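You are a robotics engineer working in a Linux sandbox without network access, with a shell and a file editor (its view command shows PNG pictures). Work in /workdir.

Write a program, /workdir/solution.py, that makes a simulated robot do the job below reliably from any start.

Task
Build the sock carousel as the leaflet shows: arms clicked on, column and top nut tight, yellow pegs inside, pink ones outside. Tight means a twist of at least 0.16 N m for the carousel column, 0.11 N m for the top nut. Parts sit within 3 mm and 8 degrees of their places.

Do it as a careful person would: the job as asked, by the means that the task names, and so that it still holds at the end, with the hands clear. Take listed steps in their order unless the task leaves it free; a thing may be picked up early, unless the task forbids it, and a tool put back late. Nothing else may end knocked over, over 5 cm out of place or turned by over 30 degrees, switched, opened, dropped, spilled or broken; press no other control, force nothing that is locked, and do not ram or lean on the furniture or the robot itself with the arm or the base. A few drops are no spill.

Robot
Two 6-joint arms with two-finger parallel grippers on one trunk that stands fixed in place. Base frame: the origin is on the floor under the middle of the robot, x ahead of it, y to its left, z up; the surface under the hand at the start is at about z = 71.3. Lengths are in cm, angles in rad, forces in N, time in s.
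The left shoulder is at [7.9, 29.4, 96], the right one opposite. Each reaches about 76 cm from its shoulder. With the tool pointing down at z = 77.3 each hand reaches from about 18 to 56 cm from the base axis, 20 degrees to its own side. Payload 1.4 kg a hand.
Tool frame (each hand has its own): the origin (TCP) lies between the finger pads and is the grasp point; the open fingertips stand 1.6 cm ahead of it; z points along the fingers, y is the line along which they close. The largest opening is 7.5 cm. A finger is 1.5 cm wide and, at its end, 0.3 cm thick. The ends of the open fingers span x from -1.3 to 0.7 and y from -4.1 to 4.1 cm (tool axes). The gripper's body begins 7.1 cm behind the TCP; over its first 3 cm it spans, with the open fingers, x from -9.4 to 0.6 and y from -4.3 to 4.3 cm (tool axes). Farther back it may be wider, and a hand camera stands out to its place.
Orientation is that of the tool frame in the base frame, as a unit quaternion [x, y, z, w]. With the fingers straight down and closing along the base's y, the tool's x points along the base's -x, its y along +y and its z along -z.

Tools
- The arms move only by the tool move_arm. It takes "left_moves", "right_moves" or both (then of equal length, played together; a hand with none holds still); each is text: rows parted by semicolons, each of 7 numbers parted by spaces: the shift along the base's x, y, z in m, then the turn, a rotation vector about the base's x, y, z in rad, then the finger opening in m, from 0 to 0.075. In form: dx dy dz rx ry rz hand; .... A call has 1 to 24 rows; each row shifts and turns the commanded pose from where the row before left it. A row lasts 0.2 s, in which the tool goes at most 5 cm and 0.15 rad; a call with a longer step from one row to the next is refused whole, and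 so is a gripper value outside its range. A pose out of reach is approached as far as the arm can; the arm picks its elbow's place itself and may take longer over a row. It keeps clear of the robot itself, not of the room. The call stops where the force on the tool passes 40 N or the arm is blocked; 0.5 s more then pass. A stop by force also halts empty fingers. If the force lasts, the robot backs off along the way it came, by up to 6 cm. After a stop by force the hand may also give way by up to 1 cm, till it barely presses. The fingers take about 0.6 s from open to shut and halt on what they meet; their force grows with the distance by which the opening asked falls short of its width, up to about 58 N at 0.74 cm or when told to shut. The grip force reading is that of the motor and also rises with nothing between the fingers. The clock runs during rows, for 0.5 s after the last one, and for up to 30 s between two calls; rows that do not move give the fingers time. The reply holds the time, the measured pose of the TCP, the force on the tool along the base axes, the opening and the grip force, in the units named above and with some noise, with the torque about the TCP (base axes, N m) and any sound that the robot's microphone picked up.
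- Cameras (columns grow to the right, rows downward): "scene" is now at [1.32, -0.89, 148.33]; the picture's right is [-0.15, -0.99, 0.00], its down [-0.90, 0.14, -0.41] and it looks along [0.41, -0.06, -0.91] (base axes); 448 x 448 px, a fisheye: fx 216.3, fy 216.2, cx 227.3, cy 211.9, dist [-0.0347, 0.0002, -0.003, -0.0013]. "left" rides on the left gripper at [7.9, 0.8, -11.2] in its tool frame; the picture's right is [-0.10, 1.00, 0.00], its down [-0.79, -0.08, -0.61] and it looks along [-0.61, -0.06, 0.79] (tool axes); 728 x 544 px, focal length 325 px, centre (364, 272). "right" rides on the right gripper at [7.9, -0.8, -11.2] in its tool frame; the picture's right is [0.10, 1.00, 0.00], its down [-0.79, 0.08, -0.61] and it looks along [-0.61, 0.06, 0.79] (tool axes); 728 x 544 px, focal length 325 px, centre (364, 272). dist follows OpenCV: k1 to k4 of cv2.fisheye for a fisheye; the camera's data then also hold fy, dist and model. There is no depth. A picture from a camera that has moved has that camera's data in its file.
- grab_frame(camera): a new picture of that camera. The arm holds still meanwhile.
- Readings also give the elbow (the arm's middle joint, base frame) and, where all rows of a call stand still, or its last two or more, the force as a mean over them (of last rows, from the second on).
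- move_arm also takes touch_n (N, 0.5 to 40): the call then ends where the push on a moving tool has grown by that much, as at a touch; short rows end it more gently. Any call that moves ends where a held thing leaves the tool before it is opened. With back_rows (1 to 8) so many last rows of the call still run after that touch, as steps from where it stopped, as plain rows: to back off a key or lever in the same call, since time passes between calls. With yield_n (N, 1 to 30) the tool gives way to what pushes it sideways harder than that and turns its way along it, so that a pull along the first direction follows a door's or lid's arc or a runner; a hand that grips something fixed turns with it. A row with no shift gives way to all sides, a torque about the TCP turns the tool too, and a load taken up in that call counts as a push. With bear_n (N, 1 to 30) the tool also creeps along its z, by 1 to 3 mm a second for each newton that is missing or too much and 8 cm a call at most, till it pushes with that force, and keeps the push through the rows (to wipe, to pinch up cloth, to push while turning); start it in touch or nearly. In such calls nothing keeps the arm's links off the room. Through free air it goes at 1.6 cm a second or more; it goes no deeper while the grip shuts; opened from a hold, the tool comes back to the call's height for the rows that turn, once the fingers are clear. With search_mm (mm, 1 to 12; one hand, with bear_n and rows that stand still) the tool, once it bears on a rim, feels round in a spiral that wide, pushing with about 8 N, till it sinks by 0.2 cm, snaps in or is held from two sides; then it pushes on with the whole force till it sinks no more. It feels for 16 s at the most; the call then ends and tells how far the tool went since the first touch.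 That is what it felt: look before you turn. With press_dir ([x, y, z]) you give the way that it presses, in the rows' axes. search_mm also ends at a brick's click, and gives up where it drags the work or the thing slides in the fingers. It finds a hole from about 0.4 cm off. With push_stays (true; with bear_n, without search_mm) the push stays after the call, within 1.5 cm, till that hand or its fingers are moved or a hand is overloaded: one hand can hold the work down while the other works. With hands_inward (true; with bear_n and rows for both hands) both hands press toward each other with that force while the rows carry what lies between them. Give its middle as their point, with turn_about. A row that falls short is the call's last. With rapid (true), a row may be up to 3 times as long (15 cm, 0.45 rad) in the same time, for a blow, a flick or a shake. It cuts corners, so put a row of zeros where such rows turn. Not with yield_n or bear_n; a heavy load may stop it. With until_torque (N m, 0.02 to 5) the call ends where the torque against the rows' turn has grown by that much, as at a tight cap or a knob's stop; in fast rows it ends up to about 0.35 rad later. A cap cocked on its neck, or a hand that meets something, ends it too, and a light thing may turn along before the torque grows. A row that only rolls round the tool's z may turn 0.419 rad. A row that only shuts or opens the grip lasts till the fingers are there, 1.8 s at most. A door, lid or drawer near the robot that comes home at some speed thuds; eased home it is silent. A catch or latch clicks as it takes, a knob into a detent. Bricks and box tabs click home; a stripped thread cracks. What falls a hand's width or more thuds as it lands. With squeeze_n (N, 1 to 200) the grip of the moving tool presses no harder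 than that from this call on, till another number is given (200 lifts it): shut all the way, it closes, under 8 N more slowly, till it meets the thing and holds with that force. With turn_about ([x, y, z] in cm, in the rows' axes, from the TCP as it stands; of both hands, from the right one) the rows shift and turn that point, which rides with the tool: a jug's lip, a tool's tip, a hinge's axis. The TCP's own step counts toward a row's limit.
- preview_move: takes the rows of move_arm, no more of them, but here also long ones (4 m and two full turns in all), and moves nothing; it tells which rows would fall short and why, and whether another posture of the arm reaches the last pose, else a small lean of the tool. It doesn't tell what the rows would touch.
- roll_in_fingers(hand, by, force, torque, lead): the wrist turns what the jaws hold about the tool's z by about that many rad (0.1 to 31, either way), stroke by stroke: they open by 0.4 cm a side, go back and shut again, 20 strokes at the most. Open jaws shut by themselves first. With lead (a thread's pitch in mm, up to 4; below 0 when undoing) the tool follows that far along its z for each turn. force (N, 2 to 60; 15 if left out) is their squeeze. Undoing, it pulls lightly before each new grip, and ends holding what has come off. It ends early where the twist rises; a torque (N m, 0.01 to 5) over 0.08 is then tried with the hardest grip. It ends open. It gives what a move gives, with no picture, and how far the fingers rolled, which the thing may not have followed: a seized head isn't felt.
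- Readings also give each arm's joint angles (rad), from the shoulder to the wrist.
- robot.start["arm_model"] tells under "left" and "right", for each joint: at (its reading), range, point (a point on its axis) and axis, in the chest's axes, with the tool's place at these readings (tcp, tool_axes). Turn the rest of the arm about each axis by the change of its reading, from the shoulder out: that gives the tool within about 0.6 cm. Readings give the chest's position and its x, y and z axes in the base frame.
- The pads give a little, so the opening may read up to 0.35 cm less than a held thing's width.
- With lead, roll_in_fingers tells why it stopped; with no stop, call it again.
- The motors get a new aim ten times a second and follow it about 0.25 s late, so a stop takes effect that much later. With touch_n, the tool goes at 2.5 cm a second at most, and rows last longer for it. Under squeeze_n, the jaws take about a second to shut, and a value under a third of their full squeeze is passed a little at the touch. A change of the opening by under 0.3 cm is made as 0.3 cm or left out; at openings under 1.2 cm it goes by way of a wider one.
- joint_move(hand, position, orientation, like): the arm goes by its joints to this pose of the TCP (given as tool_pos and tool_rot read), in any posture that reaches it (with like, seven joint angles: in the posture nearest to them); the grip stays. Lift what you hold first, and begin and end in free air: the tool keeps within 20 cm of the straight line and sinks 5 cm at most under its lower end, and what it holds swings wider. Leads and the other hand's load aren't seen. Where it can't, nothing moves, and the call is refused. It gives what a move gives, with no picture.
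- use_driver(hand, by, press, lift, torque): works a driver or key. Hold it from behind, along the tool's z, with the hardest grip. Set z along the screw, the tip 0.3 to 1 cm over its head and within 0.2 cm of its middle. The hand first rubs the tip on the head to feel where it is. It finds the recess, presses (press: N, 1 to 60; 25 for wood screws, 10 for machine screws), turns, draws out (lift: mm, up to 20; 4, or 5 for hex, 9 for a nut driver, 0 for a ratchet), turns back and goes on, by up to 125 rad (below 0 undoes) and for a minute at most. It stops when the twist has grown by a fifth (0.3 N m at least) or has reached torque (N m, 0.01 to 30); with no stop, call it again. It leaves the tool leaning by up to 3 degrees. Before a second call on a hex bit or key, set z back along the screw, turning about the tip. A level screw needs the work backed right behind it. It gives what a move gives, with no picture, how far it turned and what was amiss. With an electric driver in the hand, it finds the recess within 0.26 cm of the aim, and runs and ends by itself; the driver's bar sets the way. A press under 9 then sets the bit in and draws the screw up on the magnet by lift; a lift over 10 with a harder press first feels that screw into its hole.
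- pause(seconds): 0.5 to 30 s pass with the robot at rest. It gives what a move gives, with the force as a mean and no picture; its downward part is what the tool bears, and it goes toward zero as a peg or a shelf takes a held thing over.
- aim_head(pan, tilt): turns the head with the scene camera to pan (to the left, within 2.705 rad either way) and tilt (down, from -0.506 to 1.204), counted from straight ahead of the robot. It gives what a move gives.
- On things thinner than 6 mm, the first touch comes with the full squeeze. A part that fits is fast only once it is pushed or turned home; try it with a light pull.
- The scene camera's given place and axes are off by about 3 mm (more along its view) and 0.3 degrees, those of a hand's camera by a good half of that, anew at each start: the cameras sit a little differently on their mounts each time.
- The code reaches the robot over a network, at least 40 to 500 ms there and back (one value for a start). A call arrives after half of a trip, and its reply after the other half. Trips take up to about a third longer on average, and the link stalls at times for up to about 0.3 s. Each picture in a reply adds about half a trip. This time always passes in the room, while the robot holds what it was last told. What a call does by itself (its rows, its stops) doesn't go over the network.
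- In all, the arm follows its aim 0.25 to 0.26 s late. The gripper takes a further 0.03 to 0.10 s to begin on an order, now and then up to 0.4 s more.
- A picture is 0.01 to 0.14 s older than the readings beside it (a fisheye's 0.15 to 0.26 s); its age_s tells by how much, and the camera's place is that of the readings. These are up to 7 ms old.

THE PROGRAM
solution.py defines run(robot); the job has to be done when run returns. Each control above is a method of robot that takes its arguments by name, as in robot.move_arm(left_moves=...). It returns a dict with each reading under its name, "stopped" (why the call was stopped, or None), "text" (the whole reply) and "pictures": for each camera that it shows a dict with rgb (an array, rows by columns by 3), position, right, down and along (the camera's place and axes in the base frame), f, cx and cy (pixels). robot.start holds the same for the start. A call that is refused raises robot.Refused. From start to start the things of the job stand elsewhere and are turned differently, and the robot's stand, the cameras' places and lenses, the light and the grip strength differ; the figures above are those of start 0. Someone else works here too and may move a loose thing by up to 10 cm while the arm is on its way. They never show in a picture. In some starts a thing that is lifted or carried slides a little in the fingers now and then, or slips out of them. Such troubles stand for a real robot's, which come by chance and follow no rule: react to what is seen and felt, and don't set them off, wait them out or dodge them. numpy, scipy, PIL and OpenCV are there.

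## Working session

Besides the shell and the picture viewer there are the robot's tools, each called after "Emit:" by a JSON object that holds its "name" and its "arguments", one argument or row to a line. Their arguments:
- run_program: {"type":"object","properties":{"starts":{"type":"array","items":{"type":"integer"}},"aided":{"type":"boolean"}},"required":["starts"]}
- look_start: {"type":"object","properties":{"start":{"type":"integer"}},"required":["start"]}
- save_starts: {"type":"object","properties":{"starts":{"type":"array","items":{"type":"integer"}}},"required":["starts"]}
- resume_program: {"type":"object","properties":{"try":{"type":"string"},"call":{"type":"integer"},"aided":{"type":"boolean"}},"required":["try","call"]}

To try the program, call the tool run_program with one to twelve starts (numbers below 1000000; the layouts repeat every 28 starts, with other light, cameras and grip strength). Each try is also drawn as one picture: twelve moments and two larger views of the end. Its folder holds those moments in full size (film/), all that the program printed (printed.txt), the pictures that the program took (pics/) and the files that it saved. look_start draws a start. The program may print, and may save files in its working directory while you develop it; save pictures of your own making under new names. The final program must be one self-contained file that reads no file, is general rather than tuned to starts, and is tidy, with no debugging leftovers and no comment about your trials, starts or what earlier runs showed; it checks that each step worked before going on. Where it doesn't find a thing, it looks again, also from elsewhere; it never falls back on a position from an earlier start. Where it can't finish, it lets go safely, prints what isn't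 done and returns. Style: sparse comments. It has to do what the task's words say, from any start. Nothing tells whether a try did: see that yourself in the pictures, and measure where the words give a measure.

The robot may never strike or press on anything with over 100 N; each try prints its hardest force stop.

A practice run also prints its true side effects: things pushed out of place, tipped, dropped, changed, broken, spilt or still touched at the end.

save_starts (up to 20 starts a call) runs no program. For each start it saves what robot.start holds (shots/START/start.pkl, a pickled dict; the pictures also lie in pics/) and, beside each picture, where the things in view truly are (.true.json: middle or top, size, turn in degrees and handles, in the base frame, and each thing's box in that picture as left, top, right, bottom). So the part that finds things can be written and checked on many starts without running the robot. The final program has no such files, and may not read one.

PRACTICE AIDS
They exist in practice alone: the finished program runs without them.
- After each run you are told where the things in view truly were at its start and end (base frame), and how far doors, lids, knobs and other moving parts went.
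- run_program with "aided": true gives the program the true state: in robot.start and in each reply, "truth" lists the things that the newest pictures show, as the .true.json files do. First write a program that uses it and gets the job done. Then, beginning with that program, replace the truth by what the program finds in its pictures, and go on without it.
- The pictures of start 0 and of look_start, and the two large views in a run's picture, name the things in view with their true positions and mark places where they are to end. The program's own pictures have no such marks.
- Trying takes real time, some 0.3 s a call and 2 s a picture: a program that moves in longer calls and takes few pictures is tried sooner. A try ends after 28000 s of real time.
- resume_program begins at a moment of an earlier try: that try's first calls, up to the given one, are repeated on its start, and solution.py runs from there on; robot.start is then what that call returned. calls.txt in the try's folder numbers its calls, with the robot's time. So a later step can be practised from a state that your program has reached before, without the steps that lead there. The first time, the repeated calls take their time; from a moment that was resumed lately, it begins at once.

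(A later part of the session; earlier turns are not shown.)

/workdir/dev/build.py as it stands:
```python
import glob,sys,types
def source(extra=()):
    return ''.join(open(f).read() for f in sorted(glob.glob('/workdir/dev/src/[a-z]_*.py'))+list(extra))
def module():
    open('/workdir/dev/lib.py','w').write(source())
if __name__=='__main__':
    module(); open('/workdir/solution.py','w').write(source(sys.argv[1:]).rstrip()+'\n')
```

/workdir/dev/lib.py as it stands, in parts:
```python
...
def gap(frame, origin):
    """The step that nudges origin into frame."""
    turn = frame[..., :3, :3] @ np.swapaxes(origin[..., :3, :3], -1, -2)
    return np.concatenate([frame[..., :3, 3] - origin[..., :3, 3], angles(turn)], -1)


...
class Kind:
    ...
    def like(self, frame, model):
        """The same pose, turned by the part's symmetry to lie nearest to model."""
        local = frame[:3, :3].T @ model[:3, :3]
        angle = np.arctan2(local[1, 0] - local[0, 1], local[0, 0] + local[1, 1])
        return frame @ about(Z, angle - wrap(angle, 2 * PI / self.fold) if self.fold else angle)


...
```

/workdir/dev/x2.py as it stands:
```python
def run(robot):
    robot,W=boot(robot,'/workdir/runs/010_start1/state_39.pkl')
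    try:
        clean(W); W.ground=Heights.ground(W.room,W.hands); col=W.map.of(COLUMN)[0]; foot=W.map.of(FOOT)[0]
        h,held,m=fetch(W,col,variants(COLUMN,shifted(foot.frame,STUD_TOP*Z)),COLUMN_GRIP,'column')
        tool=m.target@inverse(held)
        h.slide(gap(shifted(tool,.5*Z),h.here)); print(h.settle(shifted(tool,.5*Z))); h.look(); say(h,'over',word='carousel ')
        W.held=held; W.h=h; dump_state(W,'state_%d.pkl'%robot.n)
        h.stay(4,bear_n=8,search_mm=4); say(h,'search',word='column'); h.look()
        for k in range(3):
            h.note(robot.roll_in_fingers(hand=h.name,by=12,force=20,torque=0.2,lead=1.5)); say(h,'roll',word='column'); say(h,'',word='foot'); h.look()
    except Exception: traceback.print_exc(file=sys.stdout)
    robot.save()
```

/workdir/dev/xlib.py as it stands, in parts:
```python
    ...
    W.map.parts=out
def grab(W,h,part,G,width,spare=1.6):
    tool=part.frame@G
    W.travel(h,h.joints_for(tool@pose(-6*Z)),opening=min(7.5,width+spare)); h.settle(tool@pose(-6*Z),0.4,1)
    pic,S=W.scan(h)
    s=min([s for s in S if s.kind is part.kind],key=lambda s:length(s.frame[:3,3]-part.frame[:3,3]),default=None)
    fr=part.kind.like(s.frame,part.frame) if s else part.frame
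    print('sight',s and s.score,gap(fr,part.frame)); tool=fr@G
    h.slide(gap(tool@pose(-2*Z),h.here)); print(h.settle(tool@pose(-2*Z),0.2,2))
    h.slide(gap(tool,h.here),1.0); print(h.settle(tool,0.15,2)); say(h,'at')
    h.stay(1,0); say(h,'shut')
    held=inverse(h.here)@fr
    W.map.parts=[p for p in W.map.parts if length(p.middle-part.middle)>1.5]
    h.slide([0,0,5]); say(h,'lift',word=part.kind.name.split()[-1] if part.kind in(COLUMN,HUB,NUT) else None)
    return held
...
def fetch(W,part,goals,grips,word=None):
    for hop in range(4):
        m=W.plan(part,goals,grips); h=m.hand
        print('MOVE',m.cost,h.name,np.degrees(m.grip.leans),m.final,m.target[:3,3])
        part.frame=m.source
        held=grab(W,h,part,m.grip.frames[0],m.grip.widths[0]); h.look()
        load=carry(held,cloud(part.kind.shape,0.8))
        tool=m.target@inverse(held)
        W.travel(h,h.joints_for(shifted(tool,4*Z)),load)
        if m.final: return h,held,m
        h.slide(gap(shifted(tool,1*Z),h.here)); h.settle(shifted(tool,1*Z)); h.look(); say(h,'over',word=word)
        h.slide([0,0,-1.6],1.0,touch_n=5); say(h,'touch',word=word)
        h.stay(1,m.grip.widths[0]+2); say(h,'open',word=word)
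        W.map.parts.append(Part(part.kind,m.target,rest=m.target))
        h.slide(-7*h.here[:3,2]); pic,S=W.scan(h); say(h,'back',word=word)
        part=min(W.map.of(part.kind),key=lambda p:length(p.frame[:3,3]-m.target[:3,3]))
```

View /workdir/dev/a.png

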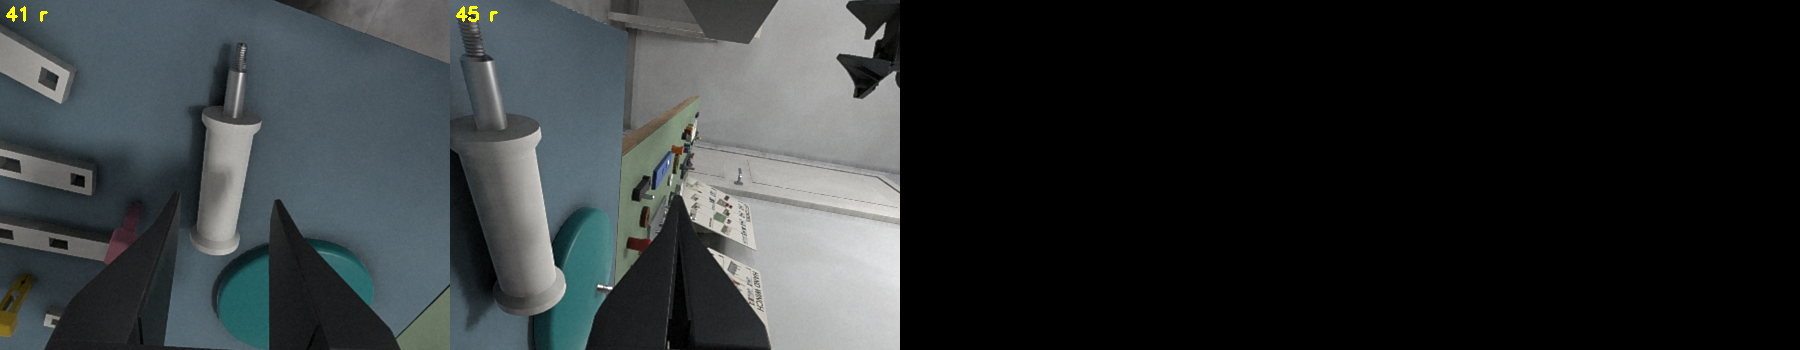

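```bash
cd /workdir && python3 - <<'E'
s=open('dev/xlib.py').read()
s=s.replace("def grab(W,h,part,G,width,spare=1.6):\n    tool=part.frame@G","def grab(W,h,part,src,G,width,spare=1.6):\n    tool=src@G")
s=s.replace("fr=part.kind.like(s.frame,part.frame) if s else part.frame\n    print('sight',s and s.score,gap(fr,part.frame))","fr=part.kind.like(s.frame,src) if s else src\n    print('sight',s and s.score,gap(fr,src))")
s=s.replace("        part.frame=m.source\n        held=grab(W,h,part,","        held=grab(W,h,part,m.source,")
open('dev/xlib.py','w').write(s)
E
python3 dev/build.py dev/devrun.py dev/xlib.py dev/x2.py
```

```text
(no output)
```

Emit:
{"name": "resume_program", "arguments": {
  "try": "010_start1",
  "call": 39,
  "aided": true
}}

```text
start 1: the program ran to its end; ended at 317 s after 68 calls; force stops 0; side effects: cr column is still touched; picture: runs/013_start1/film.png
truly, at the start (base frame, cm): weighted carousel foot middle [37.8, 6.1, 75.8], turned -91.0 degrees; carousel hub middle [48.3, -24.1, 75.1], turned -125.0 degrees; carousel arm middle [23.7, -17.2, 74.5], turned -106.0 degrees; carousel arm middle [30.4, -15.8, 74.5], turned -90.0 degrees; carousel arm middle [36.0, -13.1, 74.5], turned -89.0 degrees; carousel arm middle [46.2, -9.7, 74.5], turned -100.0 degrees; yellow sock peg middle [44.6, -32.5, 76.6], turned 139.0 degrees; yellow sock peg middle [20.9, -27.7, 76.6], turned 162.0 degrees; yellow sock peg middle [41.3, -15.9, 76.6], turned 88.0 degrees; yellow sock peg middle [38.8, -22.3, 76.6], turned 23.0 degrees; pink sock peg middle [32.1, -8.1, 76.6], turned 170.0 degrees; pink sock peg middle [41.5, -10.3, 76.6], turned 174.0 degrees; pink sock peg middle [47.9, -37.4, 76.6], turned -103.0 degrees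; carousel column middle [26.3, -3.3, 75.6], turned -171.0 degrees; top nut middle [63.9, -34.8, 75.0], turned -179.0 degrees; peg block middle [32.5, -29.5, 75.2], turned -90.0 degrees
truly, at the end (base frame, cm): weighted carousel foot middle [37.8, 6.1, 75.8], turned -91.0 degrees; carousel arm middle [23.7, -17.2, 74.5], turned -106.0 degrees; carousel arm middle [30.4, -15.8, 74.5], turned -90.0 degrees; carousel arm middle [36.0, -13.1, 74.5], turned -89.0 degrees; carousel arm middle [46.2, -9.7, 74.5], turned -100.0 degrees; yellow sock peg middle [20.9, -27.7, 76.6], turned 162.0 degrees; pink sock peg middle [32.1, -8.1, 76.6], turned 170.0 degrees; pink sock peg middle [24.1, -41.3, 76.6], turned -158.0 degrees; pink sock peg middle [41.5, -10.3, 76.6], turned 174.0 degrees; carousel column middle [37.8, 6.1, 82.5], turned -92.0 degrees; top nut middle [63.9, -34.8, 75.0], turned -179.0 degrees; crank arm middle [36.5, 28.3, 75.4], turned -90.0 degrees; brake disc middle [43.0, 33.0, 74.5], turned -90.0 degrees; carousel leaflet middle [64.5, -4.4, 87.3], turned -88.0 degrees; thumb nut middle [50.0, 33.5, 74.7], turned 90.0 degrees; spacer sleeve middle [56.5, 33.5, 76.3], turned -90.0 degrees
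carousel foot [37.8, 6.1, 75.8] -91.0 0 [74.0, 77.6]
       carousel hub [48.3, -24.1, 75.1] -125.0 0 [74.0, 76.1]
       carousel arm [23.7, -17.2, 74.5] -106.0 0 [74.0, 75.0]
       carousel arm [30.4, -15.8, 74.5] -90.0 0 [74.0, 75.0]
       carousel arm [36.0, -13.1, 74.5] -89.0 0 [74.0, 75.0]
       carousel arm [46.2, -9.7, 74.5] -100.0 0 [74.0, 75.0]
       carousel column [37.8, 6.1, 83.6] 87.0 0 [77.7, 89.5]
       carousel leaflet [64.5, -4.4, 87.3] -88.0 0 [74.0, 100.5]
[100] search t=180.6 tcp [38.04  6.23 83.96] lag [  0.89  -4.91  18.57 -19.11   0.88   1.32] w 2.98 F [0.4 2.3 8.5] T [-0.17, 0.06, 0.03] | None the right tool went since the first touch: [0.06, -0.01, -0.27]
       carousel column [37.8, 6.1, 82.5] 86.0 0 [76.6, 88.5]
[102] roll t=217.2 tcp [38.16  6.57 82.06] lag [-17.04  -5.59  26.87 -20.35  -3.45 350.13] w 2.75 F [1.9 1.5 1.7] T [-0.02, -0.09, 0.04] | the arm has no room for the strokes fingers rolled: 3.63 strokes: 5 stopped: the arm has no room for the strokes
       carousel column [37.8, 6.1, 82.5] -104.0 0 [76.5, 88.4]
[102]  t=217.2 tcp [38.16  6.57 82.06] lag [-17.04  -5.59  26.87 -20.35  -3.45 350.13] w 2.75 F [1.9 1.5 1.7] T [-0.02, -0.09, 0.04] | the arm has no room for the strokes fingers rolled: 3.63 strokes: 5 stopped: the arm has no room for the strokes
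       weighted carousel foot [37.8, 6.1, 75.8] -91.0 0 [74.0, 77.6]
[104] roll t=283.8 tcp [38.33  6.99 82.44] lag [-16.94  -5.1   24.6  -19.45  -4.21 350.24] w 7.50 F [-0.9 -0.6  1.2] T [0.0, 0.02, 0.02] | None fingers rolled: 0.052 strokes: 3
       carousel column [37.8, 6.1, 82.5] -96.0 0 [76.5, 88.4]
[104]  t=283.8 tcp [38.33  6.99 82.44] lag [-16.94  -5.1   24.6  -19.45  -4.21 350.24] w 7.50 F [-0.9 -0.6  1.2] T [0.0, 0.02, 0.02] | None fingers rolled: 0.052 strokes: 3
       weighted carousel foot [37.8, 6.1, 75.8] -91.0 0 [74.0, 77.6]
[106] roll t=316.8 tcp [38.02  7.09 82.13] lag [-16.81  -2.9   21.89 -16.67  -5.65 350.03] w 2.75 F [4.7 4.8 1.7] T [-0.09, 0.05, 0.01] | the arm has no room for the strokes fingers rolled: 0.052 strokes: 3 stopped: the arm has no room for the strokes
       carousel column [37.8, 6.1, 82.5] -92.0 0 [76.5, 88.4]
[106]  t=316.8 tcp [38.02  7.09 82.13] lag [-16.81  -2.9   21.89 -16.67  -5.65 350.03] w 2.75 F [4.7 4.8 1.7] T [-0.09, 0.05, 0.01] | the arm has no room for the strokes fingers rolled: 0.052 strokes: 3 stopped: the arm has no room for the strokes
       weighted carousel foot [37.8, 6.1, 75.8] -91.0 0 [74.0, 77.6]
```

```bash
cd /workdir && cat runs/013*/printed.txt | cut -c1-480 | head -70; python3 dev/film.py 13 "range(-12,0)" 4 1.0 "(140,30,590,380)"
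```

```text
MOVE 33.159828787828644 right [-90.] False [ 43.15 -48.97  75.69]
sight 0.857806942975185 [-0.01  0.16 -0.03  0.   -0.   -0.  ]
[-0.03  0.02  0.25  0.    0.01 -0.  ]
[ 0.04 -0.09 -0.05 -0.   -0.   -0.  ]
[47] at t=97.6 tcp [26.67 -2.99 76.29] lag [ 0.32 -2.23 -0.86  1.14  0.82  1.46] w 4.20 F [-0.5 -0.4  1.4] T [-0.04, 0.02, -0.07] | None 
[48] shut t=98.7 tcp [26.7  -2.97 76.28] lag [ 0.31 -2.3  -0.72  0.8   0.81  1.26] w 2.48 F [-0.3  0.6  2.4] T [-0.03, 0.04, -0.03] | None 
[49] lift t=99.9 tcp [26.39 -3.36 79.43] lag [ 0.31  2.19  1.19 -2.52  0.88  1.21] w 2.48 F [-0.1  0.7 -3. ] T [-0.01, -0.09, -0.02] | None 
       carousel column [25.9, -3.5, 78.7] 95.0 89 [76.7, 80.6]
[56] over t=108.4 tcp [ 38.15 -45.97  77.08] lag [-0.86 -1.96  0.09 -0.91  0.42  0.52] w 2.48 F [-2.   0.9  1.1] T [-0.04, -0.03, -0.03] | None 
       carousel column [37.8, -45.8, 76.4] 67.0 91 [74.4, 78.3]
[57] touch t=109.9 tcp [ 37.98 -45.83  76.35] lag [-0.64 -3.79 -0.66  2.33  0.62  0.55] w 2.48 F [-0.4 -0.7  3.5] T [-0.1, -0.07, -0.06] | None 
       carousel column [37.7, -45.6, 75.7] 63.0 90 [73.8, 77.6]
[58] open t=111.8 tcp [ 37.95 -45.89  76.41] lag [-0.83 -3.77 -0.96  2.8   0.67  0.74] w 4.70 F [-0.2  0.1 -1.5] T [0.0, -0.01, -0.02] | None 
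       carousel column [38.2, -44.7, 75.6] 62.0 90 [73.2, 78.1]
[60] back t=113.2 tcp [ 37.54 -45.49  81.  ] lag [-0.38  1.69  1.07 -0.76  0.56  0.73] w 4.67 F [-0.2 -1.1 -2.4] T [-0.05, -0.03, 0.01] | None 
       carousel column [38.2, -44.7, 75.6] 62.0 90 [73.1, 78.1]
MOVE 3.634669508014257 right [-60.] False [ 38.29 -44.76  74.  ]
sight 0.8864545769422091 [ 0.   -0.09 -0.03 -0.   -0.    0.  ]
[-0.67  0.17 -0.3   0.01  0.02  0.  ]
[ 0.81 -0.42  0.25 -0.02 -0.03 -0.01]
[69] at t=123.3 tcp [ 37.32 -44.34  75.7 ] lag [ 0.35 -3.9   3.13  8.71  0.18  0.07] w 4.28 F [-10.    3.4  12.8] T [0.21, -0.04, 0.09] | None 
[70] shut t=124.4 tcp [ 39.08 -45.11  75.91] lag [ 0.31 -1.65  1.53  1.33 -0.03  0.12] w 2.50 F [-2.   1.6  2.2] T [0.03, 0.09, 0.02] | None 
[71] lift t=125.7 tcp [ 39.43 -45.27  80.09] lag [ 0.31  1.5   2.16 -3.37  0.03  0.16] w 2.50 F [-0.3 -0.3 -2.7] T [0.03, -0.06, -0.03] | None 
       carousel column [39.9, -45.5, 79.9] 66.0 94 [77.1, 82.7]
[78] over t=133.9 tcp [ 38.52 -44.94  80.67] lag [ 0.54 -2.34  0.69  8.04 -5.47  0.4 ] w 2.50 F [-1.9  1.9  5. ] T [0.09, 0.09, -0.03] | None 
       carousel column [38.4, -44.7, 80.0] -76.0 1 [74.0, 85.9]
[79] touch t=135.7 tcp [ 38.67 -45.06  80.73] lag [0. 0. 0. 0. 0. 0.] w 2.50 F [ 0.7 -0.2  1.8] T [-0.02, 0.01, -0.05] | stopped in row 2 (right hand): the force on the tool changed by as much as was asked; the commanded pose now lies on the row's line, as far along as the tool got stopped in row 2 (right hand): the force on the tool changed by as much as was asked; the commanded pose now lies on the row's line, as far along as the tool got
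       carousel column [38.6, -44.7, 79.9] -77.0 1 [74.0, 85.9]
[80] open t=136.7 tcp [ 38.65 -45.08  80.73] lag [-0.04  0.02 -0.03  0.06  0.02 -0.06] w 4.70 F [-0.4 -0.5  0.1] T [0.08, 0.02, -0.06] | None 
       carousel column [38.5, -44.7, 79.9] -77.0 0 [74.0, 85.9]
[82] back t=138.2 tcp [ 35.86 -50.34  84.48] lag [ 0.49 -2.47  1.33 -2.94 -0.45  1.37] w 4.70 F [-2.1  4.2  0.4] T [0.02, -0.05, -0.06] | None 
       carousel column [38.5, -44.7, 79.9] -77.0 0 [74.0, 85.9]
MOVE 0.8506868634647584 right [0.] True [38.13  6.11 77.6 ]
sight 0.8962433079294153 [ 0.01 -0.24 -0.   -0.    0.   -0.  ]
[-0.31  0.13  0.16  0.01  0.01 -0.01]
[-0.04  0.08  0.02  0.    0.   -0.  ]
[90] at t=150.3 tcp [ 38.89 -44.96  81.78] lag [-0.12 -2.98  1.45 -1.25 -0.37 -1.27] w 4.20 F [1.1 0.1 1.5] T [0.05, 0.02, -0.03] | None 
[91] shut t=151.3 tcp [ 38.98 -44.92  81.77] lag [ 0.03 -2.96  1.41 -1.47 -0.22 -1.3 ] w 2.98 F [ 1.9 -1.4  3.7] T [0.01, 0.02, 0.02] | None 
[92] lift t=152.6 tcp [ 38.66 -44.71  84.72] lag [ 0.12  0.9   4.23 -5.31 -0.2  -1.25] w 2.98 F [-0.5 -0.5 -1.7] T [0.03, -0.05, 0.06] | None 
       carousel column [38.2, -44.6, 82.8] -77.0 1 [76.8, 88.8]
[-0.17  0.07  0.39  0.    0.    0.  ]
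[99] over t=161.7 tcp [38.2   6.11 85.44] lag [-0.5  -0.92  4.48 -4.15 -3.14 -2.53] w 2.98 F [ 1.3  2.6 -0.8] T [0.06, 0.02, 0.05] | None 
       weighted carousel foot [37.8, 6.1, 75.8] -91.0 0 [74.0, 77.6]
       carousel hub [48.3, -24.1, 75.1] -125.0 0 [74.0, 76.1]
       carousel arm [23.7, -17.2, 74.5] -106.0 0 [74.0, 75.0]
       carousel arm [30.4, -15.8, 74.5] -90.0 0 [74.0, 75.0]
       carousel arm [36.0, -13.1, 74.5] -89.0 0 [74.0, 75.0]
       carousel arm [46.2, -9.7, 74.5] -100.0 0 [74.0, 75.0]
       carousel column [37.8, 6.1, 83.6] 87.0 0 [77.7, 89.5]
       carousel leaflet [64.5, -4.4, 87.3] -88.0 0 [74.0, 100.5]
[100] search t=180.6 tcp [38.04  6.23 83.96] lag [  0.89  -4.91  18.57 -19.11   0.88   1.32] w 2.98 F [0.4 2.3 8.5] T [-0.17, 0.06, 0.03] | None the right tool went since the first touch: [0.06, -0.01, -0.27]
       carousel column [37.8, 6.1, 82.5] 86.0 0 [76.6, 88.5]
[102] roll t=217.2 tcp [38.16  6.57 82.06] lag [-17.04  -5.59  26.87 -20.35  -3.45 350.13] w 2.75 F [1.9 1.5 1.7] T [-0.02, -0.09, 0.04] | the arm has no room for the strokes fingers rolled: 3.63 strokes: 5 stopped: the arm has no room for the strokes
       carousel column [37.8, 6.1, 82.5] -104.0 0 [76.5, 88.4]
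[102]  t=217.2 tcp [38.16  6.57 82.06] lag [-17.04  -5.59  26.87 -20.35  -3.45 350.13] w 2.75 F [1.9 1.5 1.7] T [-0.02, -0.09, 0.04] | the arm has no room for the strokes fingers rolled: 3.63 strokes: 5 stopped: the arm has no room for the strokes
       weighted carousel foot [37.8, 6.1, 75.8] -91.0 0 [74.0, 77.6]
[104] roll t=283.8 tcp [38.33  6.99 82.44] lag [-16.94  -5.1   24.6  -19.45  -4.21 350.24] w 7.50 F [-0.9 -0.6  1.2] T [0.0, 0.02, 0.02] | None fingers rolled: 0.052 strokes: 3
       carousel column [37.8, 6.1, 82.5] -96.0 0 [76.5, 88.4]
[104]  t=283.8 tcp [38.33  6.99 82.44] lag [-16.94  -5.1   24.6  -19.45  -4.21 350.24] w 7.50 F [-0.9 -0.6  1.2] T [0.0, 0.02, 0.02] | None fingers rolled: 0.052 strokes: 3
       weighted carousel foot [37.8, 6.1, 75.8] -91.0 0 [74.0, 77.6]
[106] roll t=316.8 tcp [38.02  7.09 82.13] lag [-16.81  -2.9   21.89 -16.67  -5.65 350.03] w 2.75 F [4.7 4.8 1.7] T [-0.09, 0.05, 0.01] | the arm has no room for the strokes fingers rolled: 0.052 strokes: 3 stopped: the arm has no room for the strokes
       carousel column [37.8, 6.1, 82.5] -92.0 0 [76.5, 88.4]
[106]  t=316.8 tcp [38.02  7.09 82.13] lag [-16.81  -2.9   21.89 -16.67  -5.65 350.03] w 2.75 F [4.7 4.8 1.7] T [-0.09, 0.05, 0.01] | the arm has no room for the strokes fingers rolled: 0.052 strokes: 3 stopped: the arm has no room for the strokes
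       weighted carousel foot [37.8, 6.1, 75.8] -91.0 0 [74.0, 77.6]
[42, 50, 56, 60, 63, 72, 78, 82, 85, 93, 99, 101, 103, 105, 107]
```

View /workdir/dev/a.png

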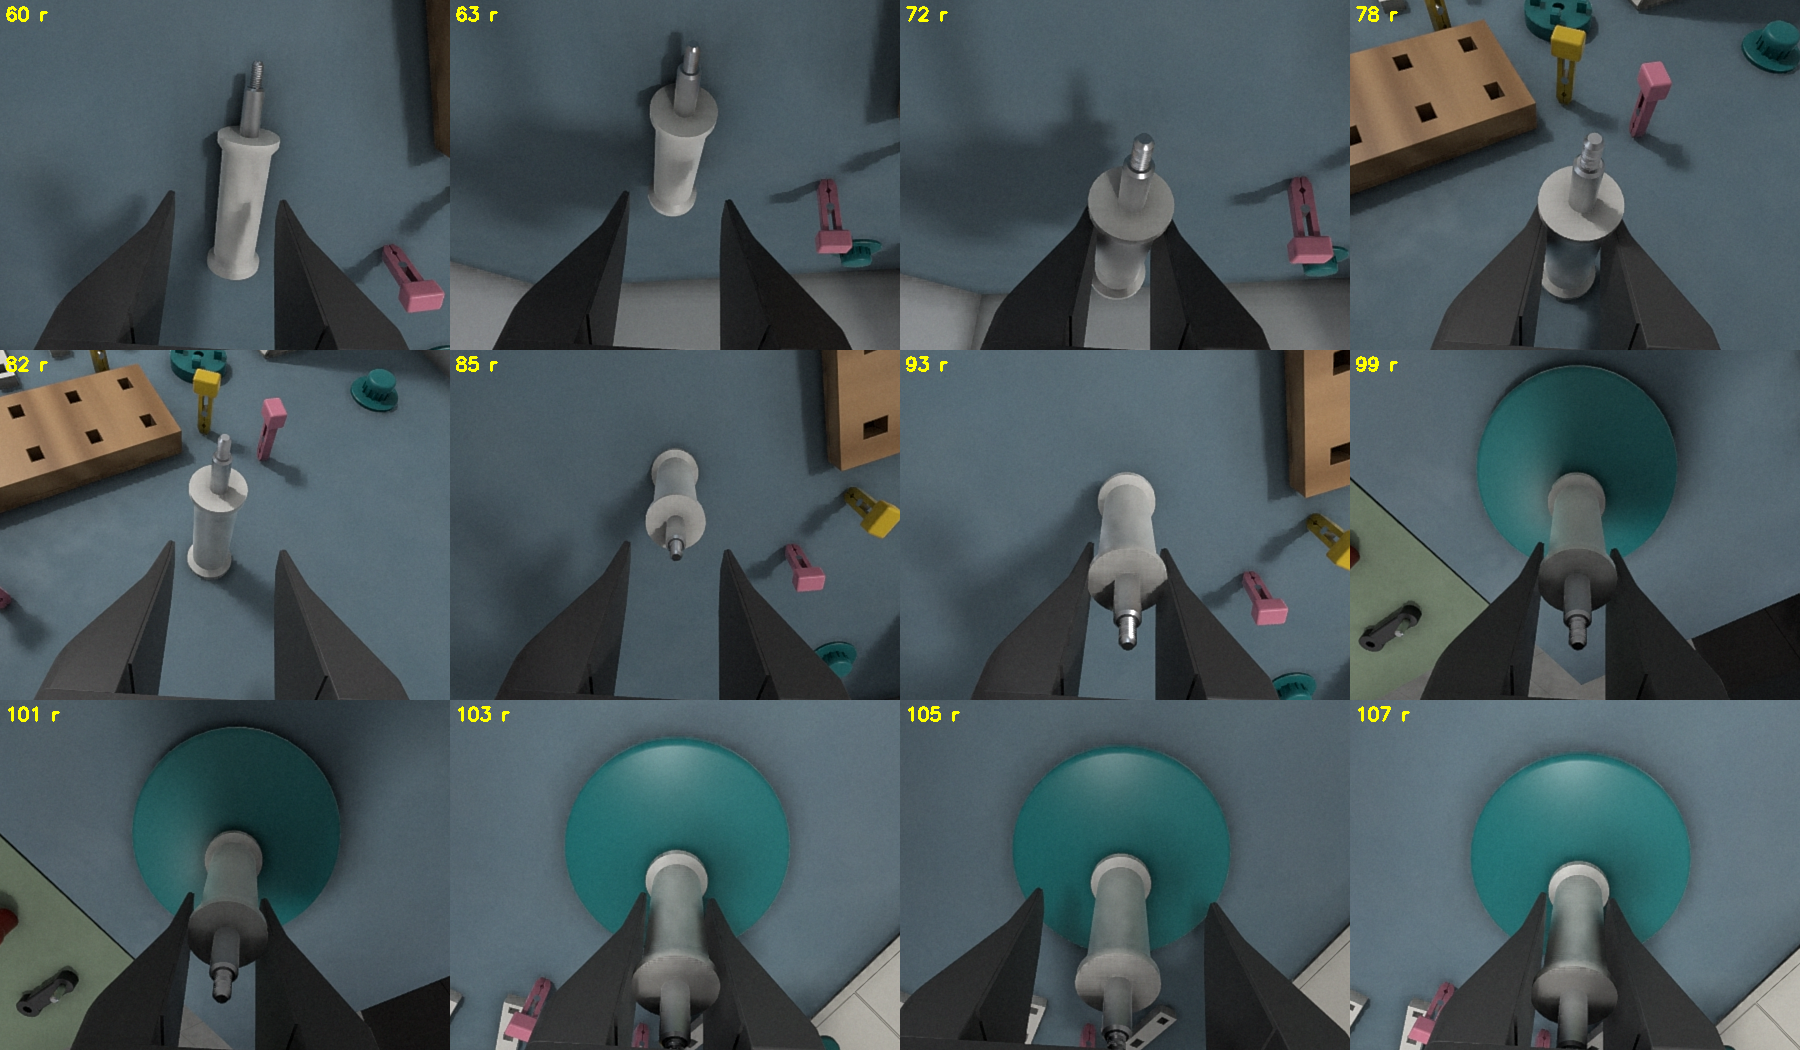

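```bash
cd /workdir && ls && ls dev dev/src runs && wc -l dev/src/*.py dev/*.py && cat dev/src/a_geom.py dev/src/b_shapes.py
```

```text
dev
pics
runs
shots
solution.py
start0
dev:
a.png
an1.py
b.png
ba0.py
ba1.pkl
ba1.py
base.py
build.py
calfit.py
coarse.pkl
colstat.py
devrun.py
explore1.py
explore2.py
explore3.py
explore4.py
explore5.py
explore6.py
film.py
fit0.py
kin.py
lay.py
lay0.png
lay1.png
lib.py
models0.py
ortho.py
ov0.py
pnp.py
pnp6.pkl
pnp7.1.pkl
pnp7.10.pkl
pnp7.17.pkl
rect.py
sheet.py
src
survey.py
survey0.png
survey1.png
survey2.png
t_map.py
t_room.py
x1.py
x2.py
xlib.py
zoom.py

dev/src:
a_geom.py
b_shapes.py
c_vision.py
d_arm.py
e_space.py
f_hand.py
g_job.py

runs:
002_start1
004_start10
005_start9
006_start9
007_start1
007_start10
007_start17
008_start9
009_start0
009_start13
009_start14
009_start15
009_start19
009_start5
010_start1
011_start1
012_start1
013_start1
   104 dev/src/a_geom.py
   154 dev/src/b_shapes.py
   342 dev/src/c_vision.py
   273 dev/src/d_arm.py
   143 dev/src/e_space.py
    82 dev/src/f_hand.py
   205 dev/src/g_job.py
    12 dev/an1.py
    65 dev/ba0.py
    88 dev/ba1.py
    43 dev/base.py
     7 dev/build.py
    65 dev/calfit.py
    33 dev/colstat.py
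    33 dev/devrun.py
    36 dev/explore1.py
    14 dev/explore2.py
    47 dev/explore3.py
    24 dev/explore4.py
    18 dev/explore5.py
    11 dev/explore6.py
    22 dev/film.py
    75 dev/fit0.py
    31 dev/kin.py
    36 dev/lay.py
  1303 dev/lib.py
    42 dev/models0.py
    16 dev/ortho.py
    15 dev/ov0.py
    39 dev/pnp.py
    28 dev/rect.py
    25 dev/sheet.py
    11 dev/survey.py
    32 dev/t_map.py
    20 dev/t_room.py
    23 dev/x1.py
    13 dev/x2.py
    56 dev/xlib.py
    10 dev/zoom.py
  3596 total
"""Builds the sock carousel: column, hub, four arms, top nut, yellow pegs inside, pink pegs outside.

Lengths are in cm and angles in rad. A pose is a 4 x 4 matrix in the base frame.
"""
from dataclasses import dataclass, field

import cv2
import numpy as np
from scipy.spatial.transform import Rotation

PI = np.pi
X, Y, Z = np.eye(3)
TABLE = 74.0


# ---------------------------------------------------------------- geometry

def spin(vector):
    vector = np.asarray(vector, float)
    return Rotation.from_rotvec(vector.reshape(-1, 3)).as_matrix().reshape(vector.shape[:-1] + (3, 3))


def angles(matrix):
    return Rotation.from_matrix(matrix.reshape(-1, 3, 3)).as_rotvec().reshape(matrix.shape[:-1])


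def pose(at=(0, 0, 0), turn=(0, 0, 0)):
    at, turn = np.broadcast_arrays(np.asarray(at, float), np.asarray(turn, float))
    out = np.zeros(at.shape[:-1] + (4, 4))
    out[..., :3, :3], out[..., :3, 3], out[..., 3, 3] = spin(turn), at, 1
    return out


def about(axis, angle):
    return pose(turn=np.multiply.outer(angle, axis))


def inverse(frame):
    return np.linalg.inv(frame)


def carry(frame, points):
    return points @ np.swapaxes(frame[..., :3, :3], -1, -2) + frame[..., None, :3, 3]


def point(frame, local):
    return frame[..., :3, :3] @ np.asarray(local, float) + frame[..., :3, 3]


def nudge(frame, step):
    """Shifts a pose and turns it about its own origin, both along the base axes."""
    step = np.asarray(step, float)
    out = pose(frame[..., :3, 3] + step[..., :3], step[..., 3:])
    out[..., :3, :3] = out[..., :3, :3] @ frame[..., :3, :3]
    return out


def shifted(frame, shift):
    return pose(shift) @ frame


def gap(frame, origin):
    """The step that nudges origin into frame."""
    turn = frame[..., :3, :3] @ np.swapaxes(origin[..., :3, :3], -1, -2)
    return np.concatenate([frame[..., :3, 3] - origin[..., :3, 3], angles(turn)], -1)


def length(vector):
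    return np.linalg.norm(vector, axis=-1)


def unit(vector):
    return vector / (length(vector)[..., None] + 1e-12)


def skew(vector):
    return np.swapaxes(np.cross(vector[..., None, :], np.eye(3)), -1, -2)


def lever(arm):
    """Takes a step about one point to the same step about the point that lies arm away."""
    out = np.tile(np.eye(6), arm.shape[:-1] + (1, 1))
    out[..., :3, 3:] = -skew(arm)
    return out


def both(rotation):
    out = np.zeros(rotation.shape[:-2] + (6, 6))
    out[..., :3, :3] = out[..., 3:, 3:] = rotation
    return out


def heading(vector):
    return np.arctan2(vector[..., 1], vector[..., 0])


def wrap(angle, period=2 * PI):
    return (angle + period / 2) % period - period / 2


def outward(angle):
    return np.stack([np.cos(angle), np.sin(angle), np.zeros_like(angle)], -1)


# ---------------------------------------------------------------- the parts

def ring(radius, z, sides=32):
    return radius * outward(np.arange(sides) * 2 * PI / sides) + z * Z


def oblong(half_x, half_y, z, x=0.0, y=0.0):
    return np.array([[x + a * half_x, y + b * half_y, z] for a, b in ((1, -1), (1, 1), (-1, 1), (-1, -1))])


class Shape:
    """Convex solids, each lofted through level outlines, with the edges that a picture can show."""

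    def __init__(self):
        self.solids, self.planes, self.holes, self.edge_list = [], [], [], []

    def solid(self, *levels, creases=(), outline=True):
        levels = np.array(levels)
        following = np.roll(levels, -1, 1)
        sides = unit(np.cross(following[:-1] - levels[:-1], levels[1:] - levels[:-1]))
        top = np.tile(Z, (1, levels.shape[1], 1))
        faces = np.concatenate([-top, sides, top])
        for i, k in np.ndindex(levels.shape[:2]):
            if outline or i in creases:
                self.edge_list.append((levels[i, k], following[i, k], faces[i, k], faces[i + 1, k], i in creases))
            if outline and i + 1 < len(levels):
                self.edge_list.append((levels[i, k], levels[i + 1, k], sides[i, k - 1], sides[i, k], False))
        self.solids.append(levels.reshape(-1, 3))
        self.planes.append((np.vstack([sides.reshape(-1, 3), -Z, Z]),
                            np.r_[(sides * levels[:-1]).sum(2).ravel(), -levels[0, 0, 2], levels[-1, 0, 2]]))
        return self.finish()

    def hole(self, rim, facing=Z):
        self.holes.append((rim, facing))
        self.edge_list += [(a, b, facing, facing, True) for a, b in zip(rim, np.roll(rim, -1, 0))]
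        return self.finish()

    def finish(self):
        self.start, self.end, self.face_a, self.face_b, self.crease = map(np.array, zip(*self.edge_list))
        self.corners = np.vstack(self.solids)
        self.middle = (self.corners.min(0) + self.corners.max(0)) / 2
        self.radius = length(self.corners - self.middle).max()
        return self

    def hides(self, points, eye, margin=-0.01):
        hidden = np.zeros(len(points), bool)
        for normals, offsets in self.planes:
            slope = (eye - points) @ normals.T + 1e-12
            reach = (offsets + margin - points @ normals.T) / slope
            hidden |= np.where(slope < 0, reach, 0).max(1) < np.where(slope > 0, reach, 1).min(1)
        return hidden

    def edges(self, eye, step):
        """Points on the edges seen from eye, with the edges' directions."""
        sight = eye - (self.start + self.end) / 2
        a, b = (sight * self.face_a).sum(1) > 0, (sight * self.face_b).sum(1) > 0
        shown = np.flatnonzero((a != b) | (self.crease & a & b))
        span = self.end[shown] - self.start[shown]
        count = np.maximum(1, np.round(length(span) / step - 1)).astype(int)
        index = np.repeat(np.arange(len(shown)), count)
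        share = (np.arange(len(index)) - (np.cumsum(count) - count)[index] + 1) / (count[index] + 1)
        points = self.start[shown][index] + span[index] * share[:, None]
        free = ~self.hides(points, eye)
        return points[free], unit(span)[index][free], np.minimum(1, length(span) / count / step)[index][free]

    def on_table(self, frame):
        return shifted(frame, (TABLE - carry(frame, self.corners)[:, 2].min()) * Z)


FOOT_TOP, STUD_TOP = 1.28, 3.6
COLLAR_TOP, SPINDLE_TOP, COLUMN_TOP = 8.5, 10.5, 11.9
HUB_TOP, PIN_TOP, PIN_RADIUS = 1.13, 2.1, 1.95
ARM_TOP, ARM_END, PIN_HOLE = 1.0, 4.9, -4.03
PEG_HOLES = {'yellow': -0.03, 'pink': 3.67}
PEG_NECK, PEG_TOP = 4.1, 5.3
NUT_TOP = 2.0


def foot_shape():
    return (Shape().solid(ring(6.6, 0, 64), ring(6.6, FOOT_TOP - 0.1, 64), ring(6.5, FOOT_TOP, 64))
            .solid(ring(0.38, FOOT_TOP, 12), ring(0.38, STUD_TOP - 0.1, 12), ring(0.28, STUD_TOP, 12), creases=[0]))


def column_shape():
    return (Shape().solid(ring(1.69, 0), ring(1.69, 0.4), ring(1.32, 0.93))
            .solid(ring(1.32, 0.93), ring(1.32, 7.8))
            .solid(ring(1.32, 7.8), ring(1.61, 8.05), ring(1.61, COLLAR_TOP))
            .solid(ring(0.5, COLLAR_TOP, 16), ring(0.5, SPINDLE_TOP, 16))
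            .solid(ring(0.28, SPINDLE_TOP, 12), ring(0.28, COLUMN_TOP, 12)))


def hub_shape():
    shape = Shape().solid(ring(2.9, 0, 48), ring(2.9, HUB_TOP, 48), creases=[1])
    for x, y, _ in ring(PIN_RADIUS, 0, 4):
        shape.solid(oblong(0.38, 0.38, HUB_TOP, x, y), oblong(0.38, 0.38, PIN_TOP - 0.1, x, y),
                    oblong(0.28, 0.28, PIN_TOP, x, y), creases=[0, 1])
    return shape.hole(ring(0.5, HUB_TOP, 16)).hole(ring(0.5, 0, 16), -Z)


def arm_shape():
    shape = Shape().solid(oblong(ARM_END, 0.9, 0), oblong(ARM_END, 0.9, ARM_TOP), creases=[1], outline=False)
    shape.hole(oblong(0.42, 0.42, ARM_TOP, PIN_HOLE))
    for x in PEG_HOLES.values():
        shape.hole(oblong(0.64, 0.44, ARM_TOP, x))
    return shape


def nut_shape():
    return (Shape().solid(ring(2.6, 0, 48), ring(2.6, 0.28, 48), creases=[1])
            .solid(ring(1.3, 0.28), ring(1.3, NUT_TOP), creases=[0]))


def peg_shape():
    return (Shape().solid(oblong(0.3, 0.37, 0), oblong(0.59, 0.38, 0.66), oblong(0.59, 0.38, PEG_NECK))
            .solid(oblong(0.92, 0.62, PEG_NECK), oblong(0.99, 0.69, PEG_NECK + 0.07),
                   oblong(0.99, 0.69, PEG_TOP - 0.07), oblong(0.92, 0.62, PEG_TOP)))


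@dataclass(eq=False)
class Kind:
    """rests: the ways it lies on a table, each with the yaws to try and a handicap; fold: its symmetry about z."""
    name: str
    colour: str
    count: int
    shape: Shape
    fold: int
    rests: list

    def like(self, frame, model):
        """The same pose, turned by the part's symmetry to lie nearest to model."""
        local = frame[:3, :3].T @ model[:3, :3]
        angle = np.arctan2(local[1, 0] - local[0, 1], local[0, 0] + local[1, 1])
        return frame @ about(Z, angle - wrap(angle, 2 * PI / self.fold) if self.fold else angle)


def yaws(count, span):
    return np.arange(count) * span / count


UPRIGHT, FLIPPED = np.eye(4), about(X, PI)
PEG_RESTS = [(UPRIGHT, yaws(12, PI), 0), (about(X, PI / 2 - 0.07), yaws(24, 2 * PI), 0.04),
             (about(Y, PI / 2 - 0.115), yaws(24, 2 * PI), 0.06)]
FOOT = Kind('foot', 'teal', 1, foot_shape(), 0, [(UPRIGHT, [0], 0)])
COLUMN = Kind('column', 'white', 1, column_shape(), 0,
              [(about(Y, PI / 2 + 0.01), yaws(36, 2 * PI), 0), (UPRIGHT, [0], 0)])
HUB = Kind('hub', 'teal', 1, hub_shape(), 4, [(UPRIGHT, yaws(8, PI / 2), 0)])
ARM = Kind('arm', 'white', 4, arm_shape(), 1, [(UPRIGHT, yaws(48, 2 * PI), 0)])
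NUT = Kind('nut', 'teal', 1, nut_shape(), 0, [(UPRIGHT, [0], 0)])
PEGS = {colour: Kind(colour + ' peg', colour, 4, peg_shape(), 2, PEG_RESTS) for colour in PEG_HOLES}
BLOCK = Kind('peg block', 'wood', 1, Shape().solid(oblong(4.5, 9, 0), oblong(4.5, 9, 2.4), creases=[1]), 2,
             [(UPRIGHT, yaws(30, PI), 0)])
KINDS = [FOOT, COLUMN, HUB, ARM, NUT, *PEGS.values(), BLOCK]
```

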